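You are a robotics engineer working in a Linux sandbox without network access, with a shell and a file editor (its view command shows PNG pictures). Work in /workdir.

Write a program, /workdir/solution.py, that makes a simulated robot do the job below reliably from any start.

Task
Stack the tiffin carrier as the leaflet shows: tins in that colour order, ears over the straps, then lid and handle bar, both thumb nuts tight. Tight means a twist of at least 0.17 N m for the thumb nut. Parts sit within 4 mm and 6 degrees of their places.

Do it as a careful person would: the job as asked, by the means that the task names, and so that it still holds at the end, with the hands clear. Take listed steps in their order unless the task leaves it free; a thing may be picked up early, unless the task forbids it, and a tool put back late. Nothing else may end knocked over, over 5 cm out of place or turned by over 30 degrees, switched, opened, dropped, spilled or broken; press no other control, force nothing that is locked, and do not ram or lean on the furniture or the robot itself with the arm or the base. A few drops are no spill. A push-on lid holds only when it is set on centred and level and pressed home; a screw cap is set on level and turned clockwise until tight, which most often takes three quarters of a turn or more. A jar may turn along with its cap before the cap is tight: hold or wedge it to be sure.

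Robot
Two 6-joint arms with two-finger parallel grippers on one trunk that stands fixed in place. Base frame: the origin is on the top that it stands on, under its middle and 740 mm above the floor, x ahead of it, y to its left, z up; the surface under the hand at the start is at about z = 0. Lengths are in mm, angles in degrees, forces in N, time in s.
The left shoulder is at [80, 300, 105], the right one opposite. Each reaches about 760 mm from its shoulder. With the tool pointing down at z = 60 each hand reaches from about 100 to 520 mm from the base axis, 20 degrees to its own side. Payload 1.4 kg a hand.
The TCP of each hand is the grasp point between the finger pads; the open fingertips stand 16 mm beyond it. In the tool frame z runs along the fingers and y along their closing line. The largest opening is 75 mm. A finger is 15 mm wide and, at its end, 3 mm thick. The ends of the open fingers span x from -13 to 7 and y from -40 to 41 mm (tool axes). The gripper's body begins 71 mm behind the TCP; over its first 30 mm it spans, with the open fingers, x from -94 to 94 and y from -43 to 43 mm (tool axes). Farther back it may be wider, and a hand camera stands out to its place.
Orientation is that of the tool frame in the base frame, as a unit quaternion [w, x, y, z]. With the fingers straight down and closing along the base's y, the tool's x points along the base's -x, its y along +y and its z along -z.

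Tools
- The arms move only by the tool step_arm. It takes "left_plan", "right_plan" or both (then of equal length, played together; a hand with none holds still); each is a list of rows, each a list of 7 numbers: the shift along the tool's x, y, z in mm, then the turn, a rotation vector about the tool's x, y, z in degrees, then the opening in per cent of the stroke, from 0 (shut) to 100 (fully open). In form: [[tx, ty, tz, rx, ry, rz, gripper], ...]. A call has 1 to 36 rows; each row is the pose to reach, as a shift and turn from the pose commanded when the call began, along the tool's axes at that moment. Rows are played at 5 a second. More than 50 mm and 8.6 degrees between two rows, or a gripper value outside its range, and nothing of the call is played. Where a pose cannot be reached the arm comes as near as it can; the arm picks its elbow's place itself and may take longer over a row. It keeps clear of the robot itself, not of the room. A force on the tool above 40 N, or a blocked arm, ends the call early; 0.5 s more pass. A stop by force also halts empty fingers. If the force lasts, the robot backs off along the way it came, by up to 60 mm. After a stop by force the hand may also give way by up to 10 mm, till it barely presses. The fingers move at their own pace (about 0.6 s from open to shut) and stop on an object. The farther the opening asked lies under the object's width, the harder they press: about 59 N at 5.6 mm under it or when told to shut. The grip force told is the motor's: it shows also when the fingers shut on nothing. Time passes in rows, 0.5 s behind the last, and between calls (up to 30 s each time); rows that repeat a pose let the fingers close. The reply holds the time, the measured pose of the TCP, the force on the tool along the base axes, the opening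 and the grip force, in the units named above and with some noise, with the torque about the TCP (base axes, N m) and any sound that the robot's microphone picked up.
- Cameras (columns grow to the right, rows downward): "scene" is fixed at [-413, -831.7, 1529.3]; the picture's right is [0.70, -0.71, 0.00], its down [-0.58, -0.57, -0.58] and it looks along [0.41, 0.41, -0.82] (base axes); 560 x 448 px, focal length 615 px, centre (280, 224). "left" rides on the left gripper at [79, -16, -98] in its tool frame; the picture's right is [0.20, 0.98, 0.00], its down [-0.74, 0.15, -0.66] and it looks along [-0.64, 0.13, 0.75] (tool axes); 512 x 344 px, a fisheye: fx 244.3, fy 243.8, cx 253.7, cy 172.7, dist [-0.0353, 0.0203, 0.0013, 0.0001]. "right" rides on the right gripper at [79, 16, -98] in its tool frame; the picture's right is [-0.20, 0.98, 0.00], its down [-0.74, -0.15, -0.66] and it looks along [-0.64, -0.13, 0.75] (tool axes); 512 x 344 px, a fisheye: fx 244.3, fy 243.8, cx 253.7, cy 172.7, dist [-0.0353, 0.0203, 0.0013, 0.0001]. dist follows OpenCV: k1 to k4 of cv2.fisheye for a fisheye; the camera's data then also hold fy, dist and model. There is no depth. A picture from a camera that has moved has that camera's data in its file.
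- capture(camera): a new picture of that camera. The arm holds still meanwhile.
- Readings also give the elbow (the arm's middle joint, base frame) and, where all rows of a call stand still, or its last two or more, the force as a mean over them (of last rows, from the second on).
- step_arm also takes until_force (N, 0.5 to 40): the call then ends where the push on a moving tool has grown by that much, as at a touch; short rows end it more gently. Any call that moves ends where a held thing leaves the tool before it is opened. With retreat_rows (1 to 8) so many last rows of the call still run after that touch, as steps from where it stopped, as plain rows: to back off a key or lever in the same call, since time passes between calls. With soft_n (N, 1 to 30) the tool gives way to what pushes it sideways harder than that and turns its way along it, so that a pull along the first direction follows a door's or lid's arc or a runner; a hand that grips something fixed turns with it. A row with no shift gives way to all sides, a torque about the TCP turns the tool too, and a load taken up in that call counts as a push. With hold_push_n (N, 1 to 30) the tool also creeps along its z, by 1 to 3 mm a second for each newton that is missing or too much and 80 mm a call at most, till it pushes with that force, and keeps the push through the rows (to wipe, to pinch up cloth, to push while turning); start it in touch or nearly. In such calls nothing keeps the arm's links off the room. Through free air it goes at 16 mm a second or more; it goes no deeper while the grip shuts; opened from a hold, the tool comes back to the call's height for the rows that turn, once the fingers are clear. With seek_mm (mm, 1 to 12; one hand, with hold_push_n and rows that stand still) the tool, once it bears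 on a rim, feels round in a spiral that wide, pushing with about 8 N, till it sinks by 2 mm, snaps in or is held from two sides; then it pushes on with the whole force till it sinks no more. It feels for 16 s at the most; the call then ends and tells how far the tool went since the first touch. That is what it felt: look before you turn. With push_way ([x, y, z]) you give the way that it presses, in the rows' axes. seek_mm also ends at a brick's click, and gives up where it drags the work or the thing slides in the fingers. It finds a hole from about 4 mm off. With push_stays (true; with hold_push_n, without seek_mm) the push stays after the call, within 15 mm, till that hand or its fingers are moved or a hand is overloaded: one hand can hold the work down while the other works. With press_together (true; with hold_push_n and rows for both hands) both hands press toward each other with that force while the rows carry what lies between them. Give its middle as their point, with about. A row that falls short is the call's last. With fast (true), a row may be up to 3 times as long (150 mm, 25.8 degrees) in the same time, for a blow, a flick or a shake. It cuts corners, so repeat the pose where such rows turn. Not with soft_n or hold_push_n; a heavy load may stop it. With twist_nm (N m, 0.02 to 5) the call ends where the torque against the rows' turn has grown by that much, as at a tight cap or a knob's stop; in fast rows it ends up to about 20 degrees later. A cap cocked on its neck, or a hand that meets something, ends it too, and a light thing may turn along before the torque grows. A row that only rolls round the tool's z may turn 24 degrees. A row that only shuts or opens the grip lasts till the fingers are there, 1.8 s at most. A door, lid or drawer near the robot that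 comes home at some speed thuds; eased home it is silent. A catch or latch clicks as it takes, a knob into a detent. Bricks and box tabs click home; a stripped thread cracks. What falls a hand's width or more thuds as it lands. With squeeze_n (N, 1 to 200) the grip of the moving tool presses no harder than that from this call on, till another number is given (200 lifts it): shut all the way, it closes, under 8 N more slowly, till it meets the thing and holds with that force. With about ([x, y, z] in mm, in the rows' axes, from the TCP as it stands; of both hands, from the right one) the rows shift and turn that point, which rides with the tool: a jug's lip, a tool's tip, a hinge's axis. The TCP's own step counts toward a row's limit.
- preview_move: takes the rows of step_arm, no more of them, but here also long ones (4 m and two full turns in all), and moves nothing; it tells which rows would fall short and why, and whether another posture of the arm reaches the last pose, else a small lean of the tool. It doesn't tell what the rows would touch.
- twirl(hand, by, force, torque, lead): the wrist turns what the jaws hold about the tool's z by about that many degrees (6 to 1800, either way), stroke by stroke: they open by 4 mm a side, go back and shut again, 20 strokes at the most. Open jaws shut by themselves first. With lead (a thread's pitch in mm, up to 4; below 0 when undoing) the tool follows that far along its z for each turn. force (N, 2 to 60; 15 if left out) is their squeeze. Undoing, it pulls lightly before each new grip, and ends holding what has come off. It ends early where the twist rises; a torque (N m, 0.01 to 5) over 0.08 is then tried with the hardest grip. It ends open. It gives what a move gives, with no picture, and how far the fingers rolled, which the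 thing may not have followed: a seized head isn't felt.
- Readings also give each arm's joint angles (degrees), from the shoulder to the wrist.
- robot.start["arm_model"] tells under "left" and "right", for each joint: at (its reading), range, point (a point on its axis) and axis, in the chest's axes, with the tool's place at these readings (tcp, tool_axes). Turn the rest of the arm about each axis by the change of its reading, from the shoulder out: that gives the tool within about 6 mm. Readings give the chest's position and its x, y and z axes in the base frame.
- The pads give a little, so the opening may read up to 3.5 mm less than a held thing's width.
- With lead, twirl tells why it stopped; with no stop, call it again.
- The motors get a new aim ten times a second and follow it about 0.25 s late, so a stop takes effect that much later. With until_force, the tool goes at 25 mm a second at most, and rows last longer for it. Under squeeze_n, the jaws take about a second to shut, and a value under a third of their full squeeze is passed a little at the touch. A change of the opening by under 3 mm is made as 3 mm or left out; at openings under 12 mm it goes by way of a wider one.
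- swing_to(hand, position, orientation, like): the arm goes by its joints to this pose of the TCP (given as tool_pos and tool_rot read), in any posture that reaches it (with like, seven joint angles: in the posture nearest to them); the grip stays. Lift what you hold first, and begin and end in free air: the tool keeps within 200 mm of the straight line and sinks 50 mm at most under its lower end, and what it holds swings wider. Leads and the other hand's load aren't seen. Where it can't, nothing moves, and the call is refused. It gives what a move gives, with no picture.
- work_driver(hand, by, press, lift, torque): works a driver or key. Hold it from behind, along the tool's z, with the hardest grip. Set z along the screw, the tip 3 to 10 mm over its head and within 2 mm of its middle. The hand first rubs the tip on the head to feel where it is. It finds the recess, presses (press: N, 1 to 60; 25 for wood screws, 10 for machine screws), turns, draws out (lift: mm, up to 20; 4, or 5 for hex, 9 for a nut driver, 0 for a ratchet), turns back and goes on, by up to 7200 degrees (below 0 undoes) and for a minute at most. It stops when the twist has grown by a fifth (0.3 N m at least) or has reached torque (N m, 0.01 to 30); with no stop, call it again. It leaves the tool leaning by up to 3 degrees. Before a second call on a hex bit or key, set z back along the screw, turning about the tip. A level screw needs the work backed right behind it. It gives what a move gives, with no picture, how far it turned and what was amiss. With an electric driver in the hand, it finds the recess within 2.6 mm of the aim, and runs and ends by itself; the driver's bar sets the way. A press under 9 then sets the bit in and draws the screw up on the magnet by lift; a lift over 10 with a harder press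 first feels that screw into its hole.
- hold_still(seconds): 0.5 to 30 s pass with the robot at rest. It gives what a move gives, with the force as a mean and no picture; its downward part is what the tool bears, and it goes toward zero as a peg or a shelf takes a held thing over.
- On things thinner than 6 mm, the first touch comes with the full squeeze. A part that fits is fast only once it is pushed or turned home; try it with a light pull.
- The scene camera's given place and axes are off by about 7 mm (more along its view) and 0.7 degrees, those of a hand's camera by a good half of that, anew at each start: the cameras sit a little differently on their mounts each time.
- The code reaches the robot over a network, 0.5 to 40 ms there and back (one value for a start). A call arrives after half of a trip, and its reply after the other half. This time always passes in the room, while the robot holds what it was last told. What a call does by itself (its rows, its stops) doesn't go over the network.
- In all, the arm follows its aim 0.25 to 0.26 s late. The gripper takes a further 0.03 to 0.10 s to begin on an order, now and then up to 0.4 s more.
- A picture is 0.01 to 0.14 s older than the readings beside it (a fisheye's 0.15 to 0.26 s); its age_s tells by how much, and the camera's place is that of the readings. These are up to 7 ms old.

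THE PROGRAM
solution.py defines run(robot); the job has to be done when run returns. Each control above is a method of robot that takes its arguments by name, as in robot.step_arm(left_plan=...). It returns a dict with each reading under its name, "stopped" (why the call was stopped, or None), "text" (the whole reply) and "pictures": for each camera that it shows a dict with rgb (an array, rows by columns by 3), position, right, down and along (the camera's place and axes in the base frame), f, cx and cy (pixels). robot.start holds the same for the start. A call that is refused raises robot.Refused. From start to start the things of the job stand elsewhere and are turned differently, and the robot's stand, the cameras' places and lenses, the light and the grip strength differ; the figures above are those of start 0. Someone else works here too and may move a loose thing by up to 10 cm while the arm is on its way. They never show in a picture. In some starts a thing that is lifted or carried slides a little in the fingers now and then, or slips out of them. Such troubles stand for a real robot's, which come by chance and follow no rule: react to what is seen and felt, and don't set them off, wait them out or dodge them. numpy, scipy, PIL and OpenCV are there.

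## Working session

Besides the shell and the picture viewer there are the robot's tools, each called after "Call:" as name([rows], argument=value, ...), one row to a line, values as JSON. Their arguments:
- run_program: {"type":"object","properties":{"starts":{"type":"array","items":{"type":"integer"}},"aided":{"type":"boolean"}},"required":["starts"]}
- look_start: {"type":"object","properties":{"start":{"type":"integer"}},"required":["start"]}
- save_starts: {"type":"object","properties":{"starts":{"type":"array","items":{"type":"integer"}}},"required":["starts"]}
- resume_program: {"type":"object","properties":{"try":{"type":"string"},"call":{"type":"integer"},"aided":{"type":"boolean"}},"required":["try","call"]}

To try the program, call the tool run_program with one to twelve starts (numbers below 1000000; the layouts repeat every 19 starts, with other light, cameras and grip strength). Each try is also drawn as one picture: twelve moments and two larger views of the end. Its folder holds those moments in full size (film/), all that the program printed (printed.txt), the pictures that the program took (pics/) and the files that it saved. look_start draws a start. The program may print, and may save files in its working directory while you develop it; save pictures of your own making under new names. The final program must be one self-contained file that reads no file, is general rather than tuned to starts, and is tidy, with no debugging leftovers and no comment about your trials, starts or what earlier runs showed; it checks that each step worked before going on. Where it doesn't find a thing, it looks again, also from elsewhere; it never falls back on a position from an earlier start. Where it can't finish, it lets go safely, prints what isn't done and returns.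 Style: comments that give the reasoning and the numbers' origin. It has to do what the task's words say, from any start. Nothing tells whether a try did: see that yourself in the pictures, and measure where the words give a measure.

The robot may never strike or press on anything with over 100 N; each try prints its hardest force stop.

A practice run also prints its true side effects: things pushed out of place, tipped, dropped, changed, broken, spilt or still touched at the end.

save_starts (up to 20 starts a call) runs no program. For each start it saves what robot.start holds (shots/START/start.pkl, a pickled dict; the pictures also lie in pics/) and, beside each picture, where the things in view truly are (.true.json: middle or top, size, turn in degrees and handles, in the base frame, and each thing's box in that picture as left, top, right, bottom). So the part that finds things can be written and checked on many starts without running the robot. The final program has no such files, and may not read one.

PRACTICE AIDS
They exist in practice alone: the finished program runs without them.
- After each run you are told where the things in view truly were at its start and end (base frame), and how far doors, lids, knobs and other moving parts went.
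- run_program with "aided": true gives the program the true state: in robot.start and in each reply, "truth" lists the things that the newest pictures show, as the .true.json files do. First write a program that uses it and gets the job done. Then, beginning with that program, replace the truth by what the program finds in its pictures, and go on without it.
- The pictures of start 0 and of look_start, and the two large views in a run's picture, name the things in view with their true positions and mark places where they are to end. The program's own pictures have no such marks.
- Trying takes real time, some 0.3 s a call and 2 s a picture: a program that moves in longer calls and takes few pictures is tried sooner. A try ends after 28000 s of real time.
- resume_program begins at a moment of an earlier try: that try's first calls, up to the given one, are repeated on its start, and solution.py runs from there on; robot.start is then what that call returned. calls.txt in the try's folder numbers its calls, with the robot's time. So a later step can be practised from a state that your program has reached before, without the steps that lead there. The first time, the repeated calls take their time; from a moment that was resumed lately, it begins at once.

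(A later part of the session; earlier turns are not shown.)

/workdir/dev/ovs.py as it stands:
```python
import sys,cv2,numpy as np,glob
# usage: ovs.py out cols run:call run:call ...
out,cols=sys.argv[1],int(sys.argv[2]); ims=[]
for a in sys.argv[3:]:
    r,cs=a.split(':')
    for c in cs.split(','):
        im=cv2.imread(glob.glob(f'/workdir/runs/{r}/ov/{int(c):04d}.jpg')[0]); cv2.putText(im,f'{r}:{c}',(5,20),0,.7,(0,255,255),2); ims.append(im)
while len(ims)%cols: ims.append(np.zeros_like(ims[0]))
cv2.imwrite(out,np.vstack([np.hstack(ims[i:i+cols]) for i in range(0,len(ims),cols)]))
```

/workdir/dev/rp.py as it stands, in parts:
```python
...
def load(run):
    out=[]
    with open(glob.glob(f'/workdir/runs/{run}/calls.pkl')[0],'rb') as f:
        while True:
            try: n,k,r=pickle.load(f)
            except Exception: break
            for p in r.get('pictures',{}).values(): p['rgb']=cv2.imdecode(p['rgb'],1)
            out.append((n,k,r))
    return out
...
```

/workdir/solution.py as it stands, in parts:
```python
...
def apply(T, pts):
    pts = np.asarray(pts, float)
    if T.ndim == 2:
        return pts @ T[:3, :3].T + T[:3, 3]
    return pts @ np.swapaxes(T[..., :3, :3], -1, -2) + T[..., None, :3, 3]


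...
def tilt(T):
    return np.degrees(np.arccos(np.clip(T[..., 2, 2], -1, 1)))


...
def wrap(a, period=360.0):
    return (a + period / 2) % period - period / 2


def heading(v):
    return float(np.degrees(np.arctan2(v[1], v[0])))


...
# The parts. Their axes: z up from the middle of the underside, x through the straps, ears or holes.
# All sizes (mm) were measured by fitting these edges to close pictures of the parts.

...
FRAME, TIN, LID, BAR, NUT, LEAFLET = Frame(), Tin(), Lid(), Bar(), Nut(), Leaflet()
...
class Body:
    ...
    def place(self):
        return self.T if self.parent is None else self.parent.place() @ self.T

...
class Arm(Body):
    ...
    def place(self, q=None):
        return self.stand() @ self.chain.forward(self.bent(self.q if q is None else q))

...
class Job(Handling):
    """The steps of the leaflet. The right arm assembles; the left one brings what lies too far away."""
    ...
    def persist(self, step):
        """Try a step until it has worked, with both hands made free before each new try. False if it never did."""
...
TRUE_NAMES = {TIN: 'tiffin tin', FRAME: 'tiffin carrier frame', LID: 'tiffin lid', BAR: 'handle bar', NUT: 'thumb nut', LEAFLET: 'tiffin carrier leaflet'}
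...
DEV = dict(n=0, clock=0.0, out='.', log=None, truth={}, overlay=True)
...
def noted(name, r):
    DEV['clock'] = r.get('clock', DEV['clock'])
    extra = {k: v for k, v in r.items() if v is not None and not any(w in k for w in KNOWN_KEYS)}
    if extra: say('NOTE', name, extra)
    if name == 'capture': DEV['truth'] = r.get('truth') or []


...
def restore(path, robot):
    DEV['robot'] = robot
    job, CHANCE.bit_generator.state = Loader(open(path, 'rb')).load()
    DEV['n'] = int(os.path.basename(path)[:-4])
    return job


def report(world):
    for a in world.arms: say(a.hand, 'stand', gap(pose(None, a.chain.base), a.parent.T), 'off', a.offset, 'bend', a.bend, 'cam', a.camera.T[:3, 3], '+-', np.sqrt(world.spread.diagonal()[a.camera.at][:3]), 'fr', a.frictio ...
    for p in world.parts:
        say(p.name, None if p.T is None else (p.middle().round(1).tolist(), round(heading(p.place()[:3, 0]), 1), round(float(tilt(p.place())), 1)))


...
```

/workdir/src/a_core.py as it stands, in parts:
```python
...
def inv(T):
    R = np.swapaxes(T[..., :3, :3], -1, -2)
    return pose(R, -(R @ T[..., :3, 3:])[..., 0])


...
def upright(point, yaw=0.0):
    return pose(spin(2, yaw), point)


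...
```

View /tmp/a.jpg

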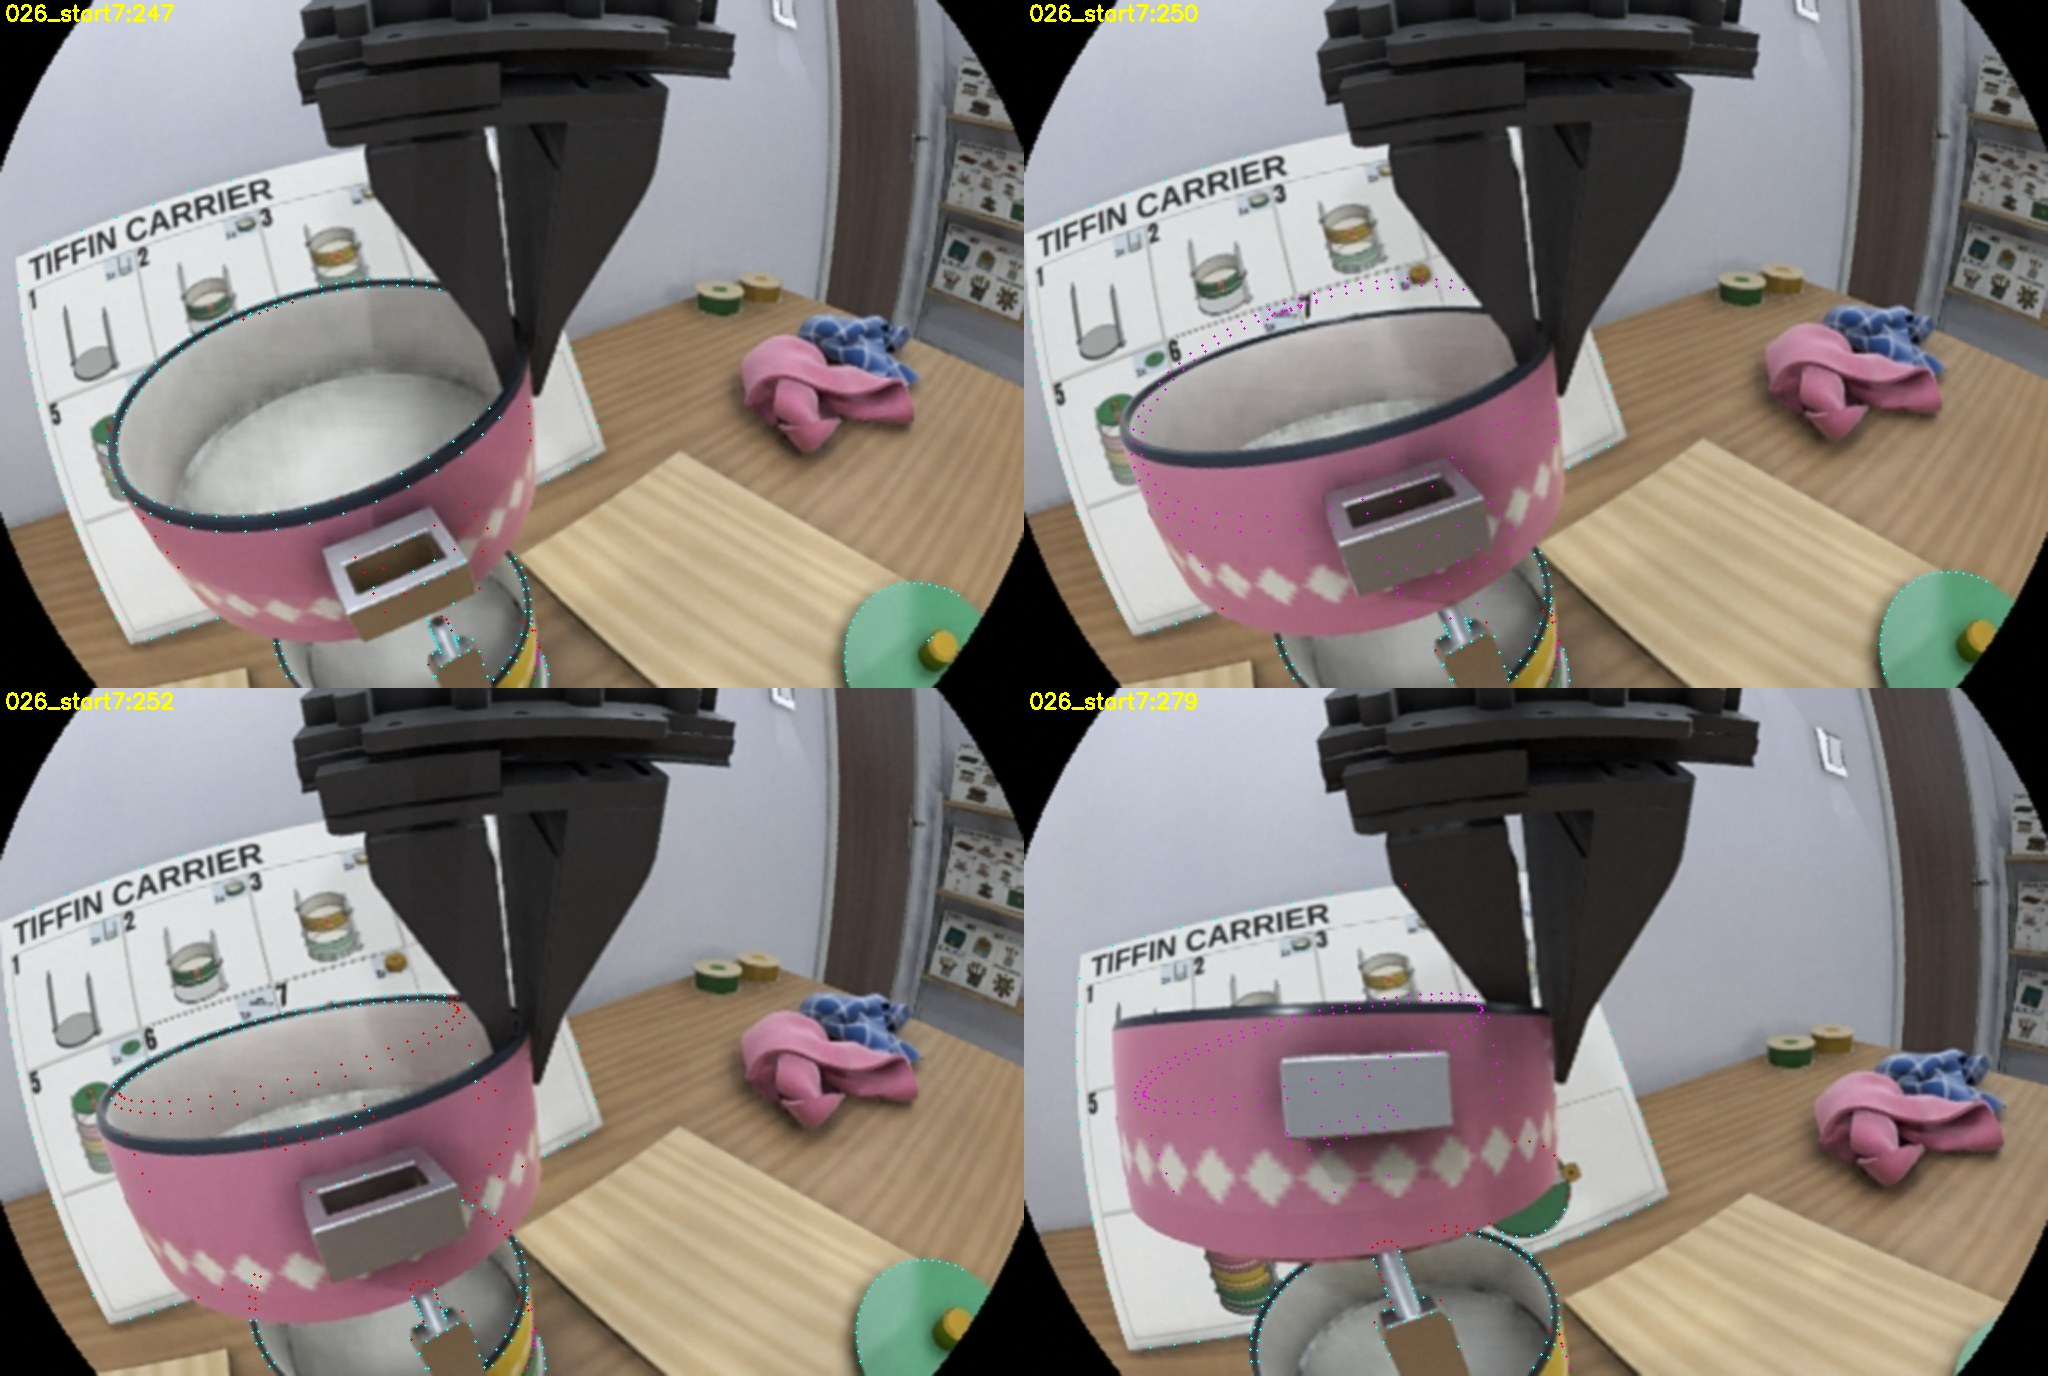

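```bash
cd /workdir; cat dev/lib.py | head -30; cp solution.py dev/sol026.py; cat > dev/t12.py <<'EOF'
# usage: t12.py sol.py run from_ck(0 = start) upto ; replays the job on the recorded replies, compares looks with the truth
import sys,glob
sol,run_,ck,upto=sys.argv[1],sys.argv[2],int(sys.argv[3]),int(sys.argv[4])
exec(open(sol).read())
def load(run):
    out=[]
    with open(f'/workdir/runs/{run}/calls.pkl','rb') as f:
        while len(out)<=upto:
            try: out.append(pickle.load(f))
            except Exception: break
    return out
class Done(BaseException): pass
class Tape:
    class Refused(Exception): pass
    def __init__(s,calls,i): s.calls,s.i=calls,i; s.start=s.dec(calls[0][2])
    def dec(s,r):
        r=dict(r); r['pictures']={k:{**p,'rgb':cv2.imdecode(p['rgb'],1)} for k,p in r.get('pictures',{}).items()}; return r
    def __getattr__(s,name):
        def call(**kw):
            s.i+=1; DEV['n']=s.i
            if s.i>=len(s.calls): raise Done
            n,k,r=s.calls[s.i]
            if n!=name: print('DIVERGED',s.i,n,name); raise Done
            if 'refused' in r: raise s.Refused(r['refused'])
            noted(name,r); return s.dec(r)
        return call
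calls=load(run_); rb=Tape(calls,ck)
DEV.update(out='/tmp',log=sys.stdout,overlay=False)
job=restore(f'/workdir/runs/{run_}/ck/{ck}.pkl',rb) if ck else Job(rb)
def hook(W,arm,seen):
    out=[]
    for p in [arm.held,W.frame]:
        if p is None or p.T is None: continue
        ts=[t for t in DEV['truth'] if t['name']==TRUE_NAMES[p.shape]]
        if not ts: continue
        h={TIN:22.5,FRAME:86.5,NUT:7,LID:13.5,BAR:21.8}[p.shape]
        c=apply(p.place(),[0,0,h]); t=min(ts,key=lambda t:np.linalg.norm(c-t['centre']))
        out.append('%s err %s yaw %.1f tilt %.1f/%.1f'%(p.name[:5],(c-t['centre']).round(1),wrap(heading(p.place()[:3,0])-t['yaw'],180),tilt(p.place()),t['tilt']))
    print('      ',' | '.join(out))
DEV['hook']=hook
steps=job.steps()[getattr(job,'done',0):]
try:
    while steps and job.persist(steps[0][1]): steps.pop(0)
except Done: pass
report(job.world)
EOF
export OMP_NUM_THREADS=1 OPENBLAS_NUM_THREADS=1; ls runs/026_start7/ck; python3 dev/t12.py dev/sol026.py 026_start7 229 255 | cut -c1-220
```

```text
import pickle,json,sys,glob,time,os
for _f in sorted(glob.glob('/workdir/src/*.py')): exec(compile(open(_f).read(),_f,'exec'))
np.set_printoptions(precision=2,suppress=True,linewidth=200,floatmode='fixed',sign=' ')
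def canvas(v,s=2): return cv2.resize(np.clip(v.rgb[...,::-1],0,255).astype(np.uint8),None,fx=s,fy=s,interpolation=cv2.INTER_CUBIC)
def dots(im,uv,col,s=2,r=0):
    for u in np.reshape(uv,(-1,2)):
        if np.isfinite(u).all() and abs(u).max()<5000: cv2.circle(im,tuple(map(int,np.round((u+.5)*s-.5))),r,col,-1)
def tile(ims,cols):
    ims=list(ims)
    while len(ims)%cols: ims.append(np.zeros_like(ims[0]))
    return np.vstack([np.hstack(ims[i:i+cols]) for i in range(0,len(ims),cols)])
106.pkl
229.pkl
49.pkl
53.pkl
229 0s order [0.99]
229 0s best r 562 room 14.2 margin 12.1 cost 0.0 [ 10.00   8.00 -12.00 -14.00 -10.00 -24.00]
229 0s best r 535 room 12.1 margin 13.1 cost 0.0 [ 10.00   7.00 -12.00 -15.00 -10.00 -23.00]
232 270s look r 1.0 tin2:0.90/143/3 bar6:0.97/56/1 nut7:0.89/64/0 | nut8:0.72/62/-1 nut7:0.58/73/-1
       frame err [-2.60  3.70  0.50] yaw 0.4 tilt 0.1/0.0
238 277s settle 5 [ 0.47  1.80 -0.28 -0.06  0.20 -0.05]
239 278s closed tin 3.7 54.1 [-1.01 -1.47  1.17  0.12 -0.45  0.29]
242 280s look r 0.3 tin2:0.85/122/11 bar6:0.96/23/3 | 
       tin err [-3.00  3.00  0.10] yaw 5.3 tilt 1.3/1.0 | frame err [-2.60  3.70  0.50] yaw 0.4 tilt 0.1/0.0
242 280s in hand [ 2.89 -3.32  1.58  0.37 -0.65  1.18] [0.71 0.35 0.54 0.24 0.22 0.48] sag [-0.01 -0.05 -0.04 -0.01  0.06 -0.03]
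245 285s look r 0.2 tin2:0.86/122/0 tin0:0.94/31/3 lid3:0.96/26/4 fra4:0.80/37/4 lea5:1.00/29/2 | 
       tin err [-3.50  3.60  0.50] yaw 5.0 tilt 1.6/2.0 | frame err [-2.40  3.70  0.50] yaw 0.4 tilt 0.1/0.0
247 286s look r 0.3 tin2:0.85/122/3 tin0:0.97/31/1 lid3:1.00/26/2 fra4:0.83/37/3 lea5:1.00/29/1 | 
       tin err [-3.50  3.60  0.40] yaw 4.8 tilt 1.6/2.0 | frame err [-2.30  3.70  0.50] yaw 0.4 tilt 0.1/0.0
250 290s look r 0.2 tin0:0.97/30/2 lid3:1.00/23/2 fra4:0.86/30/3 lea5:0.96/26/6 | tin2:0.22/123/-1
       tin err [ 0.60  2.30 -1.20] yaw 4.3 tilt 1.2/11.0 | frame err [-2.20  3.70  0.50] yaw 0.4 tilt 0.1/0.0
252 291s look r 0.3 tin2:0.54/136/2M tin0:0.69/52/1 lid3:1.00/23/1 fra4:0.72/43/1 lea5:0.72/37/3 | 
       tin err [22.10  8.30 -5.50] yaw 0.3 tilt 13.0/11.0 | frame err [-2.10  3.70  0.50] yaw 0.4 tilt 0.2/0.0
256 294s right stand [ 1.52  0.14 -2.54 -0.07 -0.93 -0.05] off [-0.08  0.22 -0.52  0.35  0.43 -3.23] bend [0.00 0.03 0.12 0.38 0.93 0.49] cam [ 80.88  17.57 -97.11] +- [0.66 0.33 0.39] fr [-0.07  0.29  0.50  0.50  0.48  
256 294s left stand [-3.66 -0.83 -0.21  0.00 -0.20  0.01] off [ 0.02 -0.30 -0.00 -0.37  1.66 -1.44] bend [0.00 0.04 0.08 0.36 0.59 0.51] cam [  81.90  -16.18 -104.25] +- [0.81 1.02 1.57] fr [-0.03 -0.00 -0.08 -0.12  0.01
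256 294s tin ([409.9, -195.6, 48.4], 6.4, 0.4)
256 294s tin ([409.2, -196.2, 7.6], 6.9, 0.1)
256 294s tin ([417.1, -189.4, 151.2], 7.3, 11.1)
256 294s lid ([219.8, -419.7, 7.6], 0.0, 0.0)
256 294s frame ([409.1, -196.1, 0.0], 6.4, 0.2)
256 294s leaflet ([520.4, -196.0, 0.6], 2.1, 0.1)
256 294s handle bar ([331.5, 118.8, 7.9], 176.8, 0.1)
256 294s thumb nut ([465.2, 208.9, 21.2], 30.5, 176.4)
256 294s thumb nut ([481.4, 119.4, 4.4], 6.8, 39.9)
```

```bash
cd /workdir; export OMP_NUM_THREADS=1 OPENBLAS_NUM_THREADS=1; mkdir -p /tmp/r26; cat > /tmp/rr.sh <<'EOF'
cd /workdir; python3 dev/t12.py dev/sol026.py 026_start$1 0 99999 > /tmp/r26/$1.txt 2>&1
EOF
python3 - <<'EOF'
import re
s=open('/workdir/dev/t12.py').read()
s=s.replace("""    print('      ',' | '.join(out))""","""    print('      ',' | '.join(out))
    if arm.held and W.frame.T is not None:
        ts=[t for t in DEV['truth'] if t['name']==TRUE_NAMES[arm.held.shape]]; fs=[t for t in DEV['truth'] if t['name']==TRUE_NAMES[FRAME]]
        if ts and fs:
            p=arm.held; h={TIN:22.5,FRAME:86.5,NUT:7,LID:13.5,BAR:21.8}[p.shape]; c=apply(p.place(),[0,0,h]); t=min(ts,key=lambda t:np.linalg.norm(c-t['centre'])); f=fs[0]
            est=apply(inv(W.frame.place()),c); y=heading(W.frame.place()[:3,0]); fy=y+wrap(f['yaw']-y,180)
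            tr=apply(inv(upright([*f['centre'][:2],0],fy)),t['centre'])
            print('       REL',p.name[:5],'est-true',(est-tr).round(1),'yaw %.1f'%wrap(heading(p.place()[:3,0])-y-t['yaw']+fy,180),'true',tr.round(1),'%.0f'%wrap(t['yaw']-fy,180),'tilt',t['tilt'],f['tilt'],'fr',arm.friction)""")
open('/workdir/dev/t12.py','w').write(s)
EOF
time (printf "3\n10\n" | xargs -P2 -n1 sh /tmp/rr.sh); grep -c "" /tmp/r26/*.txt; grep DIVERGED /tmp/r26/*
```

```text
/tmp/r26/10.txt:1630
/tmp/r26/3.txt:941
real	1m53.158s
user	3m26.161s
sys	0m2.875s
```

```bash
cd /workdir; export OMP_NUM_THREADS=1 OPENBLAS_NUM_THREADS=1; (printf "2\n8\n13\n16\n7\n17\n" | xargs -P2 -n1 sh /tmp/rr.sh) > /dev/null 2>&1 &
cd /workdir; sed -n '/CHECKPOINT 2/,/SETBACK/p' /tmp/r26/3.txt | grep -v "frame err" | cut -c1-190 | head -60
```

```text
60 119s CHECKPOINT 2
60 119s order [0.95 1.00 0.99]
60 119s best r 496 room 13.6 margin 13.3 cost 0.0 [ 33.00  15.00 -20.00 -15.00   2.00  11.00]
60 119s best r 516 room 15.0 margin 12.0 cost 0.0 [ 18.00  16.00 -21.00 -14.00  -3.00  -2.00]
63 126s look r 0.1 tin0:0.94/140/7 lid3:0.79/70/8 | 
64 128s settle 0 [ 1.29  0.13  1.28 -0.40 -0.07 -0.02]
65 129s closed tin 2.5 53.0 [-1.70  0.18 -0.49  0.35  0.01  0.20]
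68 132s look r 0.2 tin0:0.94/124/3 lid3:0.81/70/2 | 
       REL tin est-true [-1.20  0.90  0.30] yaw -1.2 true [ -88.10 -235.00   69.00] 70 tilt 1 0 fr [-0.05 -0.02 -0.09 -0.19  0.06 -0.02]
68 132s in hand [-1.88  1.22  0.01  0.17 -0.05 -2.02] [0.71 0.48 0.63 0.26 0.24 0.40] sag [ 0.01 -0.08 -0.00 -0.05 -0.00 -0.03]
71 137s look r 0.2 tin0:0.94/124/1 tin1:0.85/94/2 fra4:1.00/33/14 lea5:0.97/35/8 | 
       REL tin est-true [0.30 0.40 0.20] yaw 0.1 true [-12.20  -3.90 212.00] 0 tilt 4 0 fr [-0.02 -0.05 -0.16 -0.17  0.10 -0.06]
73 138s look r 0.2 tin0:0.94/123/0 tin1:0.86/94/3 fra4:1.00/33/8 lea5:0.97/35/4 | 
       REL tin est-true [0.40 0.40 1.10] yaw 0.1 true [-12.20  -3.90 211.00] 0 tilt 4 0 fr [-0.02 -0.05 -0.16 -0.17  0.10 -0.06]
76 142s look r 0.2 tin1:0.80/89/1 fra4:0.83/37/14 lea5:0.97/37/4 | tin0:0.23/125/-1
       REL tin est-true [ 4.10 -0.70 -1.20] yaw -1.9 true [ -8.00  -1.20 182.00] 2 tilt 9 0 fr [-0.01 -0.01 -0.08 -0.09  0.11 -0.03]
78 143s look r 0.4 tin0:0.90/114/11 tin1:0.86/78/1 fra4:0.77/40/8 lea5:0.97/36/2 | 
       REL tin est-true [0.80 0.10 1.00] yaw 1.9 true [ -8.00  -1.20 182.00] 2 tilt 9 0 fr [-0.01 -0.01 -0.08 -0.09  0.11 -0.03]
103 162s aim [11.8, 8.4, 7.6, 7.4, 7.0, 6.4, 6.1, 5.7, 5.4, 5.3, 4.7, 4.5, 4.2, 4.0, 3.6, 3.3, 2.8, 2.7, 3.1, 2.8, 2.4, 2.4, 2.0, 2.8, 1.8] h 3.1
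105 162s look r 0.2 tin0:0.92/114/8 tin1:0.95/71/2 fra4:0.90/47/7 lea5:0.97/35/3 | 
       REL tin est-true [0.20 0.80 0.80] yaw 2.6 true [ -0.90   0.40 170.00] -2 tilt 2 0 fr [-0.02  0.15 -0.20  0.24 -0.20  0.02]
127 179s aim [2.5, 2.3, 1.9, 1.9, 1.8, 1.2, 1.0, 1.3, 2.6, 2.8, 1.4, 6.2, 2.4, 2.1, 2.0, 3.3, 3.0, 1.5, 2.2, 1.6, 3.6, 3.1, 0.4] h 4.8
129 180s look r 0.2 tin0:0.89/114/1 tin1:0.99/68/1 fra4:0.89/46/3 lea5:0.97/37/3 | 
       REL tin est-true [-0.40  0.10  1.30] yaw 2.1 true [  0.00   0.00 172.00] -2 tilt 0 0 fr [-0.03  0.01 -0.19 -0.09 -0.16 -0.20]
129 180s aim [0.7] h 4.8
130 181s dipped [0.00 0.00] [-0.58 -0.04 -6.07 -0.62  0.36 -2.60] [-2.2, -2.2, -0.3]
132 182s look r 0.2 tin0:0.91/114/0 tin1:0.96/72/2 fra4:0.95/40/1 lea5:1.00/35/1 | 
       REL tin est-true [ 0.40 -0.20  0.90] yaw 2.0 true [  0.00   0.00 163.00] -2 tilt 2 0 fr [-0.03  0.01 -0.19 -0.09 -0.16 -0.20]
132 182s   seen [ 0.50 -0.25 -5.97  0.55 -0.20 -2.53]
134 183s look r 0.2 tin0:0.91/114/0 tin1:0.96/72/1 fra4:0.95/41/1 lea5:1.00/35/1 | 
       REL tin est-true [ 0.30 -0.30  0.80] yaw 1.9 true [  0.00   0.00 163.00] -2 tilt 2 0 fr [-0.03  0.01 -0.19 -0.09 -0.16 -0.20]
137 186s look r 0.2 tin0:0.89/113/0 tin1:0.96/71/4 fra4:0.82/34/3 lea5:0.97/35/3 | 
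       REL tin est-true [-0.60 -0.10  1.00] yaw 1.8 true [  0.90  -0.40 158.00] -2 tilt 1 0 fr [-0.04  0.04 -0.12 -0.04 -0.14 -0.20]
138 186s aim [1.4, 0.6] h 5.2
139 188s dipped [0.00 0.00] [-0.89  0.63  0.82 -0.89  0.66  1.24] [-4.6, -1.8, -0.9]
141 189s look r 0.3 tin0:0.91/111/1 tin1:0.97/70/3 fra4:0.67/44/3 lea5:0.97/35/1 | 
       REL tin est-true [-0.10 -0.20  1.00] yaw 2.6 true [  0.90  -0.40 152.00] -3 tilt 0 0 fr [-0.04  0.04 -0.14 -0.05 -0.11 -0.20]
141 189s   seen [ 0.84 -1.07  1.18  0.84 -0.02  1.36]
144 191s look r 0.2 tin0:0.90/113/0 tin1:0.97/72/1 fra4:0.78/37/1 lea5:0.97/35/1 | 
       REL tin est-true [-0.50  0.10  0.70] yaw 2.7 true [  0.90  -0.40 154.00] -3 tilt 0 0 fr [-0.04  0.04 -0.14 -0.05 -0.11 -0.20]
145 192s aim [1.4, 0.8] h 3.2
146 193s dipped [-0.04  0.08] [-0.95  0.76  0.68 -0.95  0.47  1.28] [-4.4, -1.3, -0.9]
148 194s look r 0.2 tin0:0.92/111/1 tin1:0.99/69/3 fra4:0.67/44/3 lea5:0.97/35/1 | 
       REL tin est-true [-0.50 -0.70  0.90] yaw 2.4 true [  1.30   0.60 152.00] -3 tilt 0 0 fr [-0.04  0.09 -0.15 -0.06 -0.11 -0.13]
148 194s   seen [ 0.82 -0.92  1.06  0.83  0.56  1.35]
151 197s look r 0.2 tin0:0.91/113/1 tin1:0.97/71/1 fra4:0.89/35/2 lea5:1.00/35/2 | 
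       REL tin est-true [-1.10 -0.70  0.70] yaw 2.3 true [  1.30   0.60 156.00] -3 tilt 0 0 fr [-0.04  0.09 -0.15 -0.06 -0.11 -0.13]
152 198s aim [1.7, 0.9] h 4.7
153 199s dipped [-0.10  0.11] [-0.93  0.50  0.91 -0.94 -0.42  1.51] [-2.5, -1.1, 0.0]
155 200s look r 0.2 tin0:0.93/112/0 tin1:0.97/72/2 fra4:0.67/44/2 lea5:1.00/35/2 | 
       REL tin est-true [-0.50 -1.00  1.10] yaw 2.3 true [  1.30   0.60 152.00] -3 tilt 0 0 fr [-0.04  0.09 -0.14 -0.07 -0.08 -0.10]
155 200s   seen [ 0.82 -1.21  1.21  0.83  0.36  1.56]
158 202s look r 0.1 tin0:0.91/113/0 tin1:0.97/72/0 fra4:0.89/34/1 lea5:1.00/35/2 | 
       REL tin est-true [-1.20 -0.90  0.80] yaw 2.3 true [  1.30   0.60 155.00] -3 tilt 0 0 fr [-0.04  0.09 -0.14 -0.07 -0.08 -0.10]
160 204s aim [2.2, 2.3, 0.6] h 3.5
162 205s look r 0.2 tin0:0.93/113/0 tin1:0.96/71/0 fra4:0.78/37/1 lea5:0.97/36/1 | 
       REL tin est-true [-0.80 -1.00  0.40] yaw 2.0 true [  0.40   0.90 155.00] -2 tilt 0 0 fr [-0.04  0.09 -0.13 -0.06 -0.03 -0.12]
162 205s aim [0.6] h 3.5
163 206s dipped [-0.13  0.14] [-0.36 -0.30 -0.02 -0.36 -0.26  1.01] [-3.2, -1.1, 0.5]
165 208s look r 0.1 tin0:0.90/113/1 tin1:0.96/70/0 fra4:0.86/43/5 lea5:0.97/36/1 | 
```

```bash
cd /workdir; sed -n '/CHECKPOINT 7/,/SETBACK/p' /tmp/r26/3.txt | grep -v "frame err" | cut -c1-170 | tail -22; echo; grep -v "frame err\|TRUTH" /tmp/r26/3.txt | awk '$1>=1225 && $1<=1266' | cut -c1-200
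```

```text
1037 928s CHECKPOINT 7
1041 935s look l 0.2 nut8:0.83/61/7 nut7:0.91/66/1 | 
1044 938s look l 0.3 nut8:0.82/69/1 nut7:0.98/66/0 | 
1045 942s best r 8 room 14.2 margin 33.8 cost 3.4 [ 23.00  12.00  -8.00 -44.00   6.00  12.00]
1045 942s best r 10 room 14.2 margin 26.8 cost 3.0 [ 23.00  13.00 -11.00 -41.00   5.00  11.00]
1048 948s look r 0.4 nut7:0.94/70/18 | nut8:0.50/74/-1
1061 959s settle 11 [-3.00  0.96 -0.39 -0.13 -0.31 -0.00]
1062 960s closed thumb nut 23.6 53.0 [ 2.98 -0.68  0.36  0.03  0.27  0.04]
1065 963s look r 0.6 nut7:0.89/33/3 | nut8:0.33/74/-1
       REL thumb est-true [ 1.10  1.60 -0.90] yaw 2.8 true [133.40 310.50  45.00] -22 tilt 2 0 fr [-0.00 -0.08  0.13 -0.13 -0.04 -0.07]
1065 963s in hand [-0.47 -0.87 -1.67 -0.39 -0.15 -0.00] [1.13 1.04 0.51 0.82 0.79 0.47] sag [ 0.01 -0.02 -0.08  0.07 -0.00 -0.00]
1068 968s look r 0.3 lid3:0.82/26/5 bar6:0.73/28/18 nut7:0.79/32/10 lea5:1.00/44/3 | 
       REL thumb est-true [-1.30 -0.40 -0.50] yaw 3.2 true [ 70.80  -0.10 197.00] -40 tilt 1 0 fr [-0.00 -0.06  0.13 -0.14 -0.00 -0.09]
1070 969s look r 0.2 lid3:0.81/25/3 bar6:0.70/28/9 nut7:0.77/33/3 lea5:1.00/44/2 | 
       REL thumb est-true [-0.90  0.20 -0.50] yaw 3.2 true [ 70.50  -1.00 197.00] -40 tilt 1 0 fr [-0.00 -0.06  0.13 -0.14 -0.00 -0.09]
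1073 972s look r 0.2 lid3:0.79/32/3 lea5:1.00/43/2 | bar6:0.53/36/-1
       REL thumb est-true [-1.40 -0.50  0.50] yaw 3.0 true [ 65.80  -2.50 183.00] -40 tilt 1 0 fr [-0.02 -0.05  0.13 -0.06  0.03 -0.07]
1075 973s look r 0.1 lid3:0.79/31/1 bar6:0.62/35/10 lea5:1.00/43/1 | 
       REL thumb est-true [-1.40 -0.30  0.40] yaw 3.0 true [ 65.80  -2.50 183.00] -40 tilt 1 0 fr [-0.02 -0.05  0.13 -0.06  0.03 -0.07]
Setback: the thumb nut isn't to be seen in the hand.
1075 973s SETBACK the thumb nut isn't to be seen in the hand ['screw_on', 'mate', 'watch']

1226 1216s look r 0.2 lid3:0.76/35/3 bar6:0.73/58/3 nut7:0.78/65/0 fra4:0.80/31/2 lea5:0.96/26/1 | 
1226 1216s nut height 2.53 [68.17 -0.23] [-1.59 -1.12  0.79]
1232 1232s look r 0.3 lid3:0.79/37/1 bar6:0.72/58/4 nut7:0.79/65/1 fra4:0.90/31/3 lea5:1.00/26/4 | 
1232 1232s nut height 2.21 [68.16 -0.22] [-2.05 -0.76  0.70]
1238 1246s look r 0.2 lid3:0.79/37/0 bar6:0.72/55/3 fra4:0.90/31/3 lea5:1.00/23/3 | nut7:0.69/65/-1
1240 1248s look r 0.4 lid3:0.79/36/0 bar6:0.70/55/2 nut7:0.73/65/0 fra4:0.90/32/2 lea5:1.00/23/2 | 
1240 1248s nut height 1.96 [68.16 -0.20] [-2.96  0.10  0.69]
1246 1261s look r 0.3 lid3:0.76/36/1 bar6:0.74/56/2 fra4:0.80/31/1 lea5:1.00/24/2 | nut7:0.67/65/-1
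1248 1263s look r 0.6 lid3:0.78/35/0 bar6:0.75/55/2 fra4:0.87/31/1 lea5:1.00/24/1 | nut7:0.69/65/-1
1250 1264s look r 0.5 lid3:0.76/36/0 bar6:0.77/58/1 fra4:0.80/33/1 lea5:1.00/24/1 | nut7:0.67/65/-1
1250 1264s SETBACK the thumb nut isn't to be seen on its stud ['screw_on', 'run_down', 'measure']
1257 1273s look r 0.2 tin1:0.83/21/9 bar6:0.93/44/6 nut7:0.97/66/1 lea5:1.00/26/4 | 
1257 1273s   sits thumb nut True [-0.74  0.01 -3.23 -1.48  0.03  0.00] rise -3.1
1257 1273s stroke 43 120.0
1260 1278s look r 0.2 lid3:0.70/28/10 bar6:0.81/24/30 lea5:1.00/44/1 | 
1262 1279s look r 0.1 lid3:0.85/25/1 bar6:0.81/24/5 lea5:1.00/43/1 | 
1264 1280s look r 0.2 lid3:0.85/25/0 bar6:0.85/24/4 lea5:1.00/43/0 | 
1264 1280s SETBACK the thumb nut isn't to be seen on its stud ['screw_on', 'run_down', 'reach', 'measure']
```

```bash
cd /workdir; rm -f /tmp/a.jpg; python3 dev/ovs.py /tmp/a.jpg 2 026_start3:1073,1246,1257,1262; python3 -c "
import cv2; im=cv2.imread('/tmp/a.jpg'); cv2.imwrite('/tmp/a.jpg',cv2.resize(im,None,fx=.85,fy=.85))"
```

```text
(no output)
```

View /tmp/a.jpg

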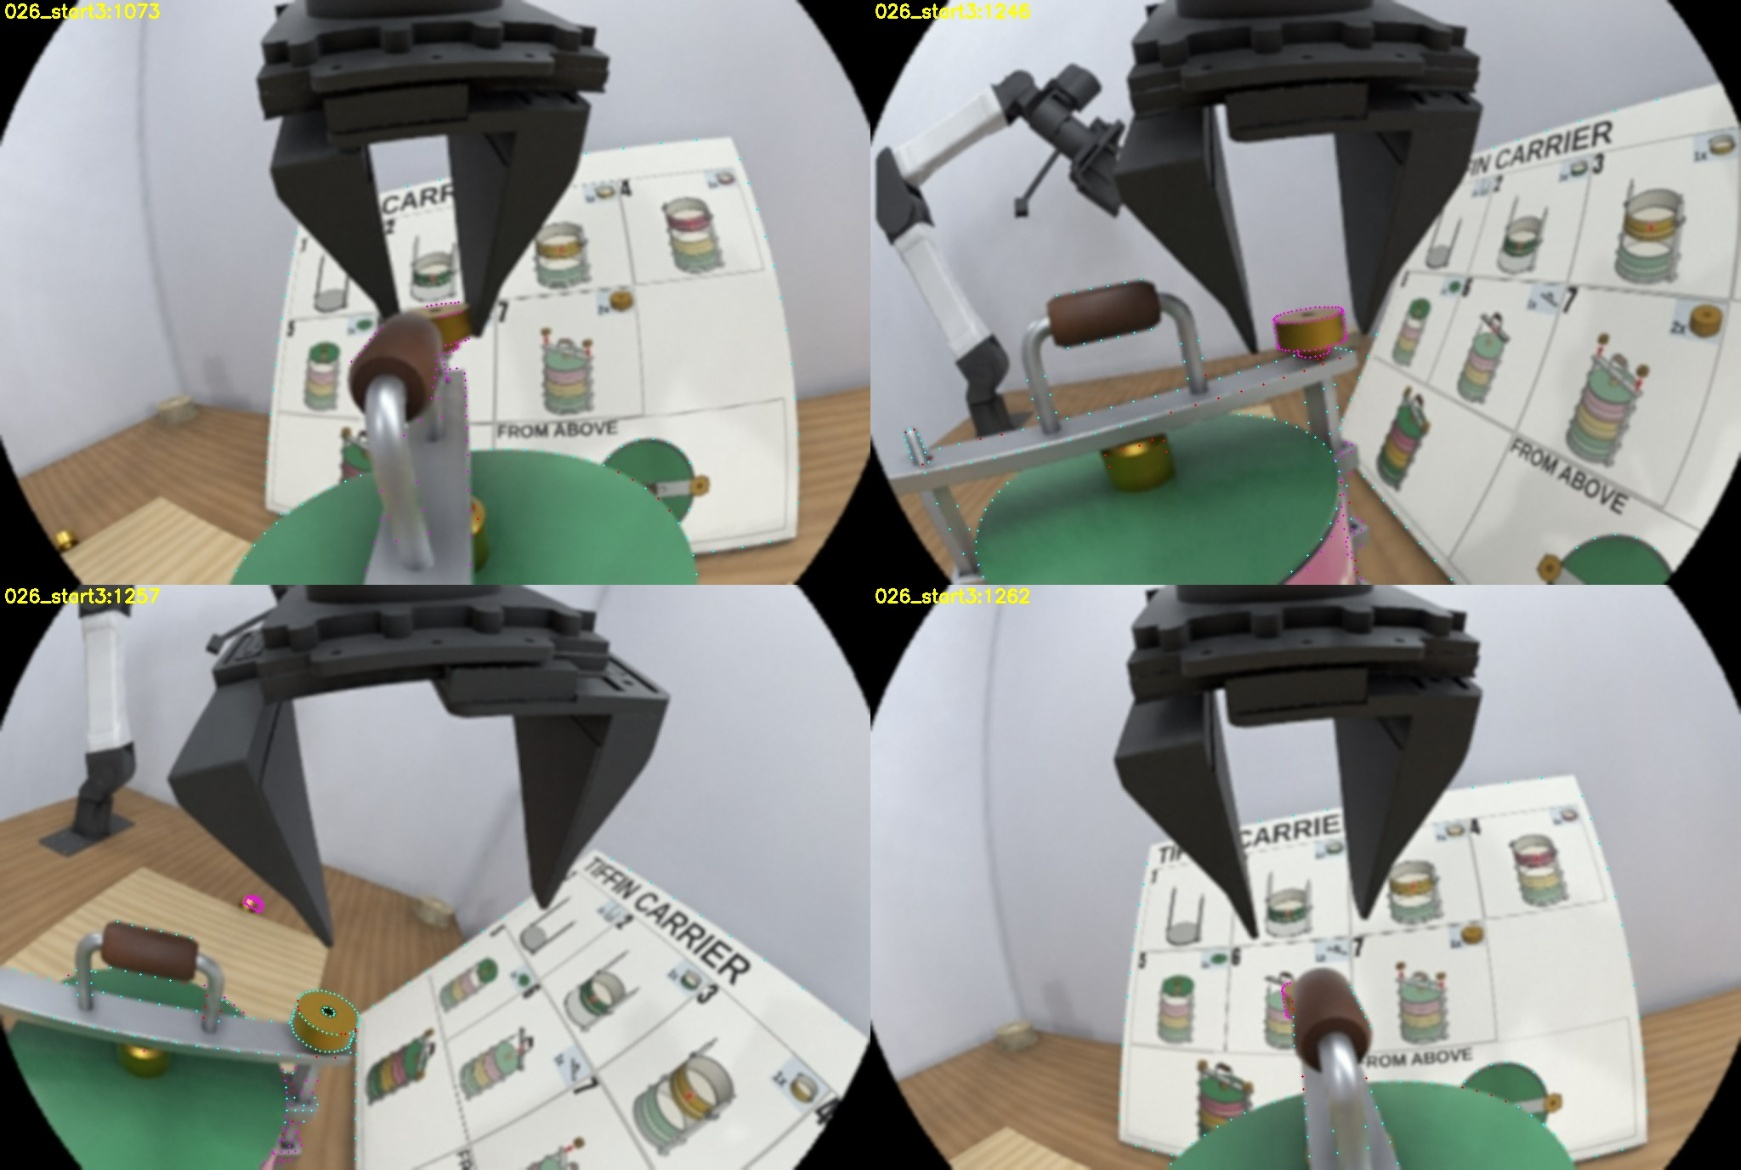

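```bash
cd /workdir; sed -n '/CHECKPOINT 7/,/SETBACK/p' /tmp/r26/10.txt | grep -v "frame err" | sed 's/ fr \[.*//' | cut -c1-150 | head -64
```

```text
828 740s CHECKPOINT 7
832 748s look l 0.4 lid3:0.81/52/7 tin1:0.64/26/9 tin2:0.78/44/6 tin0:0.62/54/6 nut7:0.79/65/3 fra4:0.69/93/5 | bar6:0.55/49/-1
835 752s look l 0.2 nut7:0.84/64/3 nut8:0.96/65/5 | 
836 756s best l 2908 room 16.1 margin 38.9 cost 0.2 [  5.00 -14.00  38.00 -43.00  -2.00 -10.00]
839 759s look l 0.2 nut7:0.88/65/4 nut8:0.89/60/2 fra4:0.54/48/1 lea5:1.00/25/8 | tin0:0.47/41/-1
841 762s settle 1 [-0.14  0.19 -0.54  0.03 -0.01 -0.28]
842 763s closed thumb nut 23.8 52.2 [ 0.29  0.11  0.59 -0.03  0.01  0.28]
845 766s look l 0.2 nut7:1.00/35/0 nut8:0.78/35/1 fra4:0.54/48/1 lea5:0.96/25/2 | tin0:0.48/25/-1
       REL thumb est-true [-0.40  0.50 -0.70] yaw 50.7 true [ 80.00 363.20  58.00] 65 tilt 0 0
845 766s in hand [-0.10 -0.02 -0.03 -0.37 -0.34  0.01] [1.02 1.15 1.48 1.05 1.03 0.49] sag [ 0.00  0.01 -0.05  0.00  0.01 -0.02]
845 766s best l 879 room 15.3 margin 37.9 cost 0.0 [-40.00 -17.00  40.00 -43.00   3.00   6.00]
848 770s look l 0.2 tin2:0.71/32/1 tin0:0.72/30/4 nut7:1.00/35/0 fra4:0.70/82/2 | 
       REL thumb est-true [ 0.70  0.20 -0.80] yaw 50.3 true [-50.40 239.80  61.00] 38 tilt 1 0
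852 775s set down [238.02 152.88  12.34] -0.02433545904867529
854 776s look l 0.1 tin0:0.64/23/2 nut7:0.98/65/3 fra4:0.60/68/1 | tin2:0.56/32/-1
855 779s best r 146 room 17.0 margin 14.0 cost 0.5 [ 36.00  35.00 -49.00 -16.00   0.00  -3.00]
855 779s best r 163 room 17.8 margin 12.4 cost 0.5 [ 37.00  36.00 -51.00 -14.00  -6.00 -14.00]
858 786s look r 0.2 nut7:0.82/65/7 | 
871 797s settle 11 [-1.03  0.73 -0.91 -0.05 -0.27 -0.16]
872 799s closed thumb nut 22.3 52.4 [-0.16 -1.20  1.48  0.10 -0.24 -0.18]
875 801s look r 0.1 nut7:0.93/38/1 | 
       REL thumb est-true [-0.80 -0.10 -0.20] yaw 50.6 true [-50.30 237.50  59.00] 38 tilt 1 0
875 801s in hand [ 0.83  1.33  0.13  0.01 -0.84 -0.00] [1.15 0.87 0.80 0.93 0.82 3.04] sag [ 0.01 -0.07  0.06 -0.06 -0.02 -0.02]
878 805s look r 0.2 lid3:0.96/21/6 bar6:0.68/29/11 nut7:0.88/41/21 lea5:0.96/54/2 | 
       REL thumb est-true [-1.60  1.10  0.30] yaw 50.5 true [ 68.40   0.10 192.00] -24 tilt 1 0
880 807s look r 0.1 lid3:0.95/20/1 bar6:0.67/28/3 nut7:0.91/41/1 lea5:0.96/54/1 | 
       REL thumb est-true [-1.60  1.00  0.20] yaw 50.5 true [ 68.40   0.10 192.00] -24 tilt 1 0
883 809s look r 0.1 lid3:0.95/20/5 nut7:0.90/38/1 lea5:1.00/50/3 | bar6:0.56/30/-1
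       REL thumb est-true [-2.30  0.80 -0.30] yaw 50.4 true [ 70.70   0.10 182.00] -24 tilt 2 0
893 816s aim [2.4, 5.9, 10.3, 2.5, 2.0, 1.7, 2.2, 2.3, 2.7, 1.4, 0.5] h 5.4
895 818s look r 0.1 lid3:0.95/20/1 bar6:0.71/29/5 nut7:0.88/41/0 lea5:0.94/52/1 | 
       REL thumb est-true [-2.10  0.90 -0.10] yaw 49.8 true [ 70.30  -3.00 186.00] -24 tilt 2 0
896 818s aim [5.2, 0.8] h 5.5
898 819s look r 0.1 lid3:1.00/21/2 nut7:0.85/41/0 lea5:0.96/50/1 | bar6:0.59/30/-1
       REL thumb est-true [-1.60  0.50 -0.10] yaw 49.8 true [ 68.90  -1.20 186.00] -24 tilt 2 0
903 824s aim [1.6, 1.8, 5.0, 2.5, 2.9, 0.5] h 3.1
904 825s dipped [0.00 0.00] [-0.22  1.43 -0.51] [-2.4, -1.9, 0.6]
906 826s look r 0.2 lid3:1.00/20/2 nut7:0.89/36/0 lea5:0.96/49/1 | bar6:0.58/31/-1
       REL thumb est-true [-1.60  0.40 -0.30] yaw 49.8 true [ 70.70   0.10 180.00] -24 tilt 1 0
906 826s   seen [ 0.50  0.57 -0.29]
909 828s look r 0.2 lid3:0.95/20/6 bar6:0.66/30/2 nut7:0.88/41/0 lea5:1.00/50/1 | 
       REL thumb est-true [-2.20  0.50 -0.00] yaw 49.9 true [ 70.70   0.10 183.00] -24 tilt 2 0
927 842s aim [3.6, 2.1, 5.1, 4.2, 4.7, 6.9, 3.1, 1.6, 6.2, 2.0, 2.2, 4.1, 3.5, 1.5, 1.3, 2.7, 2.0, 3.3, 0.6] h 4.3
929 843s look r 0.1 lid3:1.00/20/2 bar6:0.64/31/1 nut7:0.91/41/0 lea5:1.00/50/1 | 
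       REL thumb est-true [-2.20  0.20  0.00] yaw 50.0 true [ 69.40  -0.30 184.00] -24 tilt 2 0
932 845s aim [2.1, 1.4, 2.7, 0.2] h 3.6
934 846s look r 0.2 lid3:0.95/20/1 bar6:0.66/30/5 nut7:0.94/41/0 lea5:0.98/50/4 | 
       REL thumb est-true [-1.40  0.60 -0.10] yaw 50.1 true [ 68.40   0.10 184.00] -24 tilt 2 0
934 846s aim [0.4] h 3.9
935 848s dipped [-0.64  0.38] [-0.24 -0.40 -0.85] [-3.5, -3.7, -1.0]
937 849s look r 0.2 lid3:0.95/19/6 bar6:0.62/30/9 nut7:0.96/35/0 lea5:0.98/49/2 | 
       REL thumb est-true [-1.10  0.40 -0.30] yaw 50.1 true [ 69.80   0.60 180.00] -24 tilt 1 0
937 849s   seen [ 0.17  1.04 -0.35]
940 852s look r 0.2 lid3:0.95/19/8 nut7:0.83/38/0 lea5:0.98/50/2 | bar6:0.59/32/-1
       REL thumb est-true [-2.50  1.00  0.50] yaw 50.0 true [ 70.70   0.10 181.00] -24 tilt 2 0
948 858s aim [3.5, 3.5, 4.4, 1.1, 2.6, 2.8, 3.9, 5.3, 0.4] h 4.9
950 859s look r 0.2 lid3:0.87/21/1 nut7:0.91/41/0 lea5:0.96/50/0 | bar6:0.59/30/-1
       REL thumb est-true [-1.80  0.10  0.30] yaw 50.3 true [ 68.40   0.10 185.00] -24 tilt 2 0
950 859s aim [0.3] h 5.3
951 860s dipped [-0.64  0.34] [-0.09 -0.38 -0.56] [0.4, -0.4, 1.7]
953 861s look r 0.2 lid3:0.95/20/1 bar6:0.69/30/2 nut7:0.93/35/0 lea5:0.94/49/2 | 
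       REL thumb est-true [-2.00  0.30 -0.30] yaw 50.2 true [ 70.70   0.10 180.00] -24 tilt 1 0
953 861s   seen [ 0.15  0.53 -0.31]
956 864s look r 0.2 lid3:0.96/21/8 nut7:0.91/41/0 lea5:1.00/50/2 | bar6:0.53/30/-1
```

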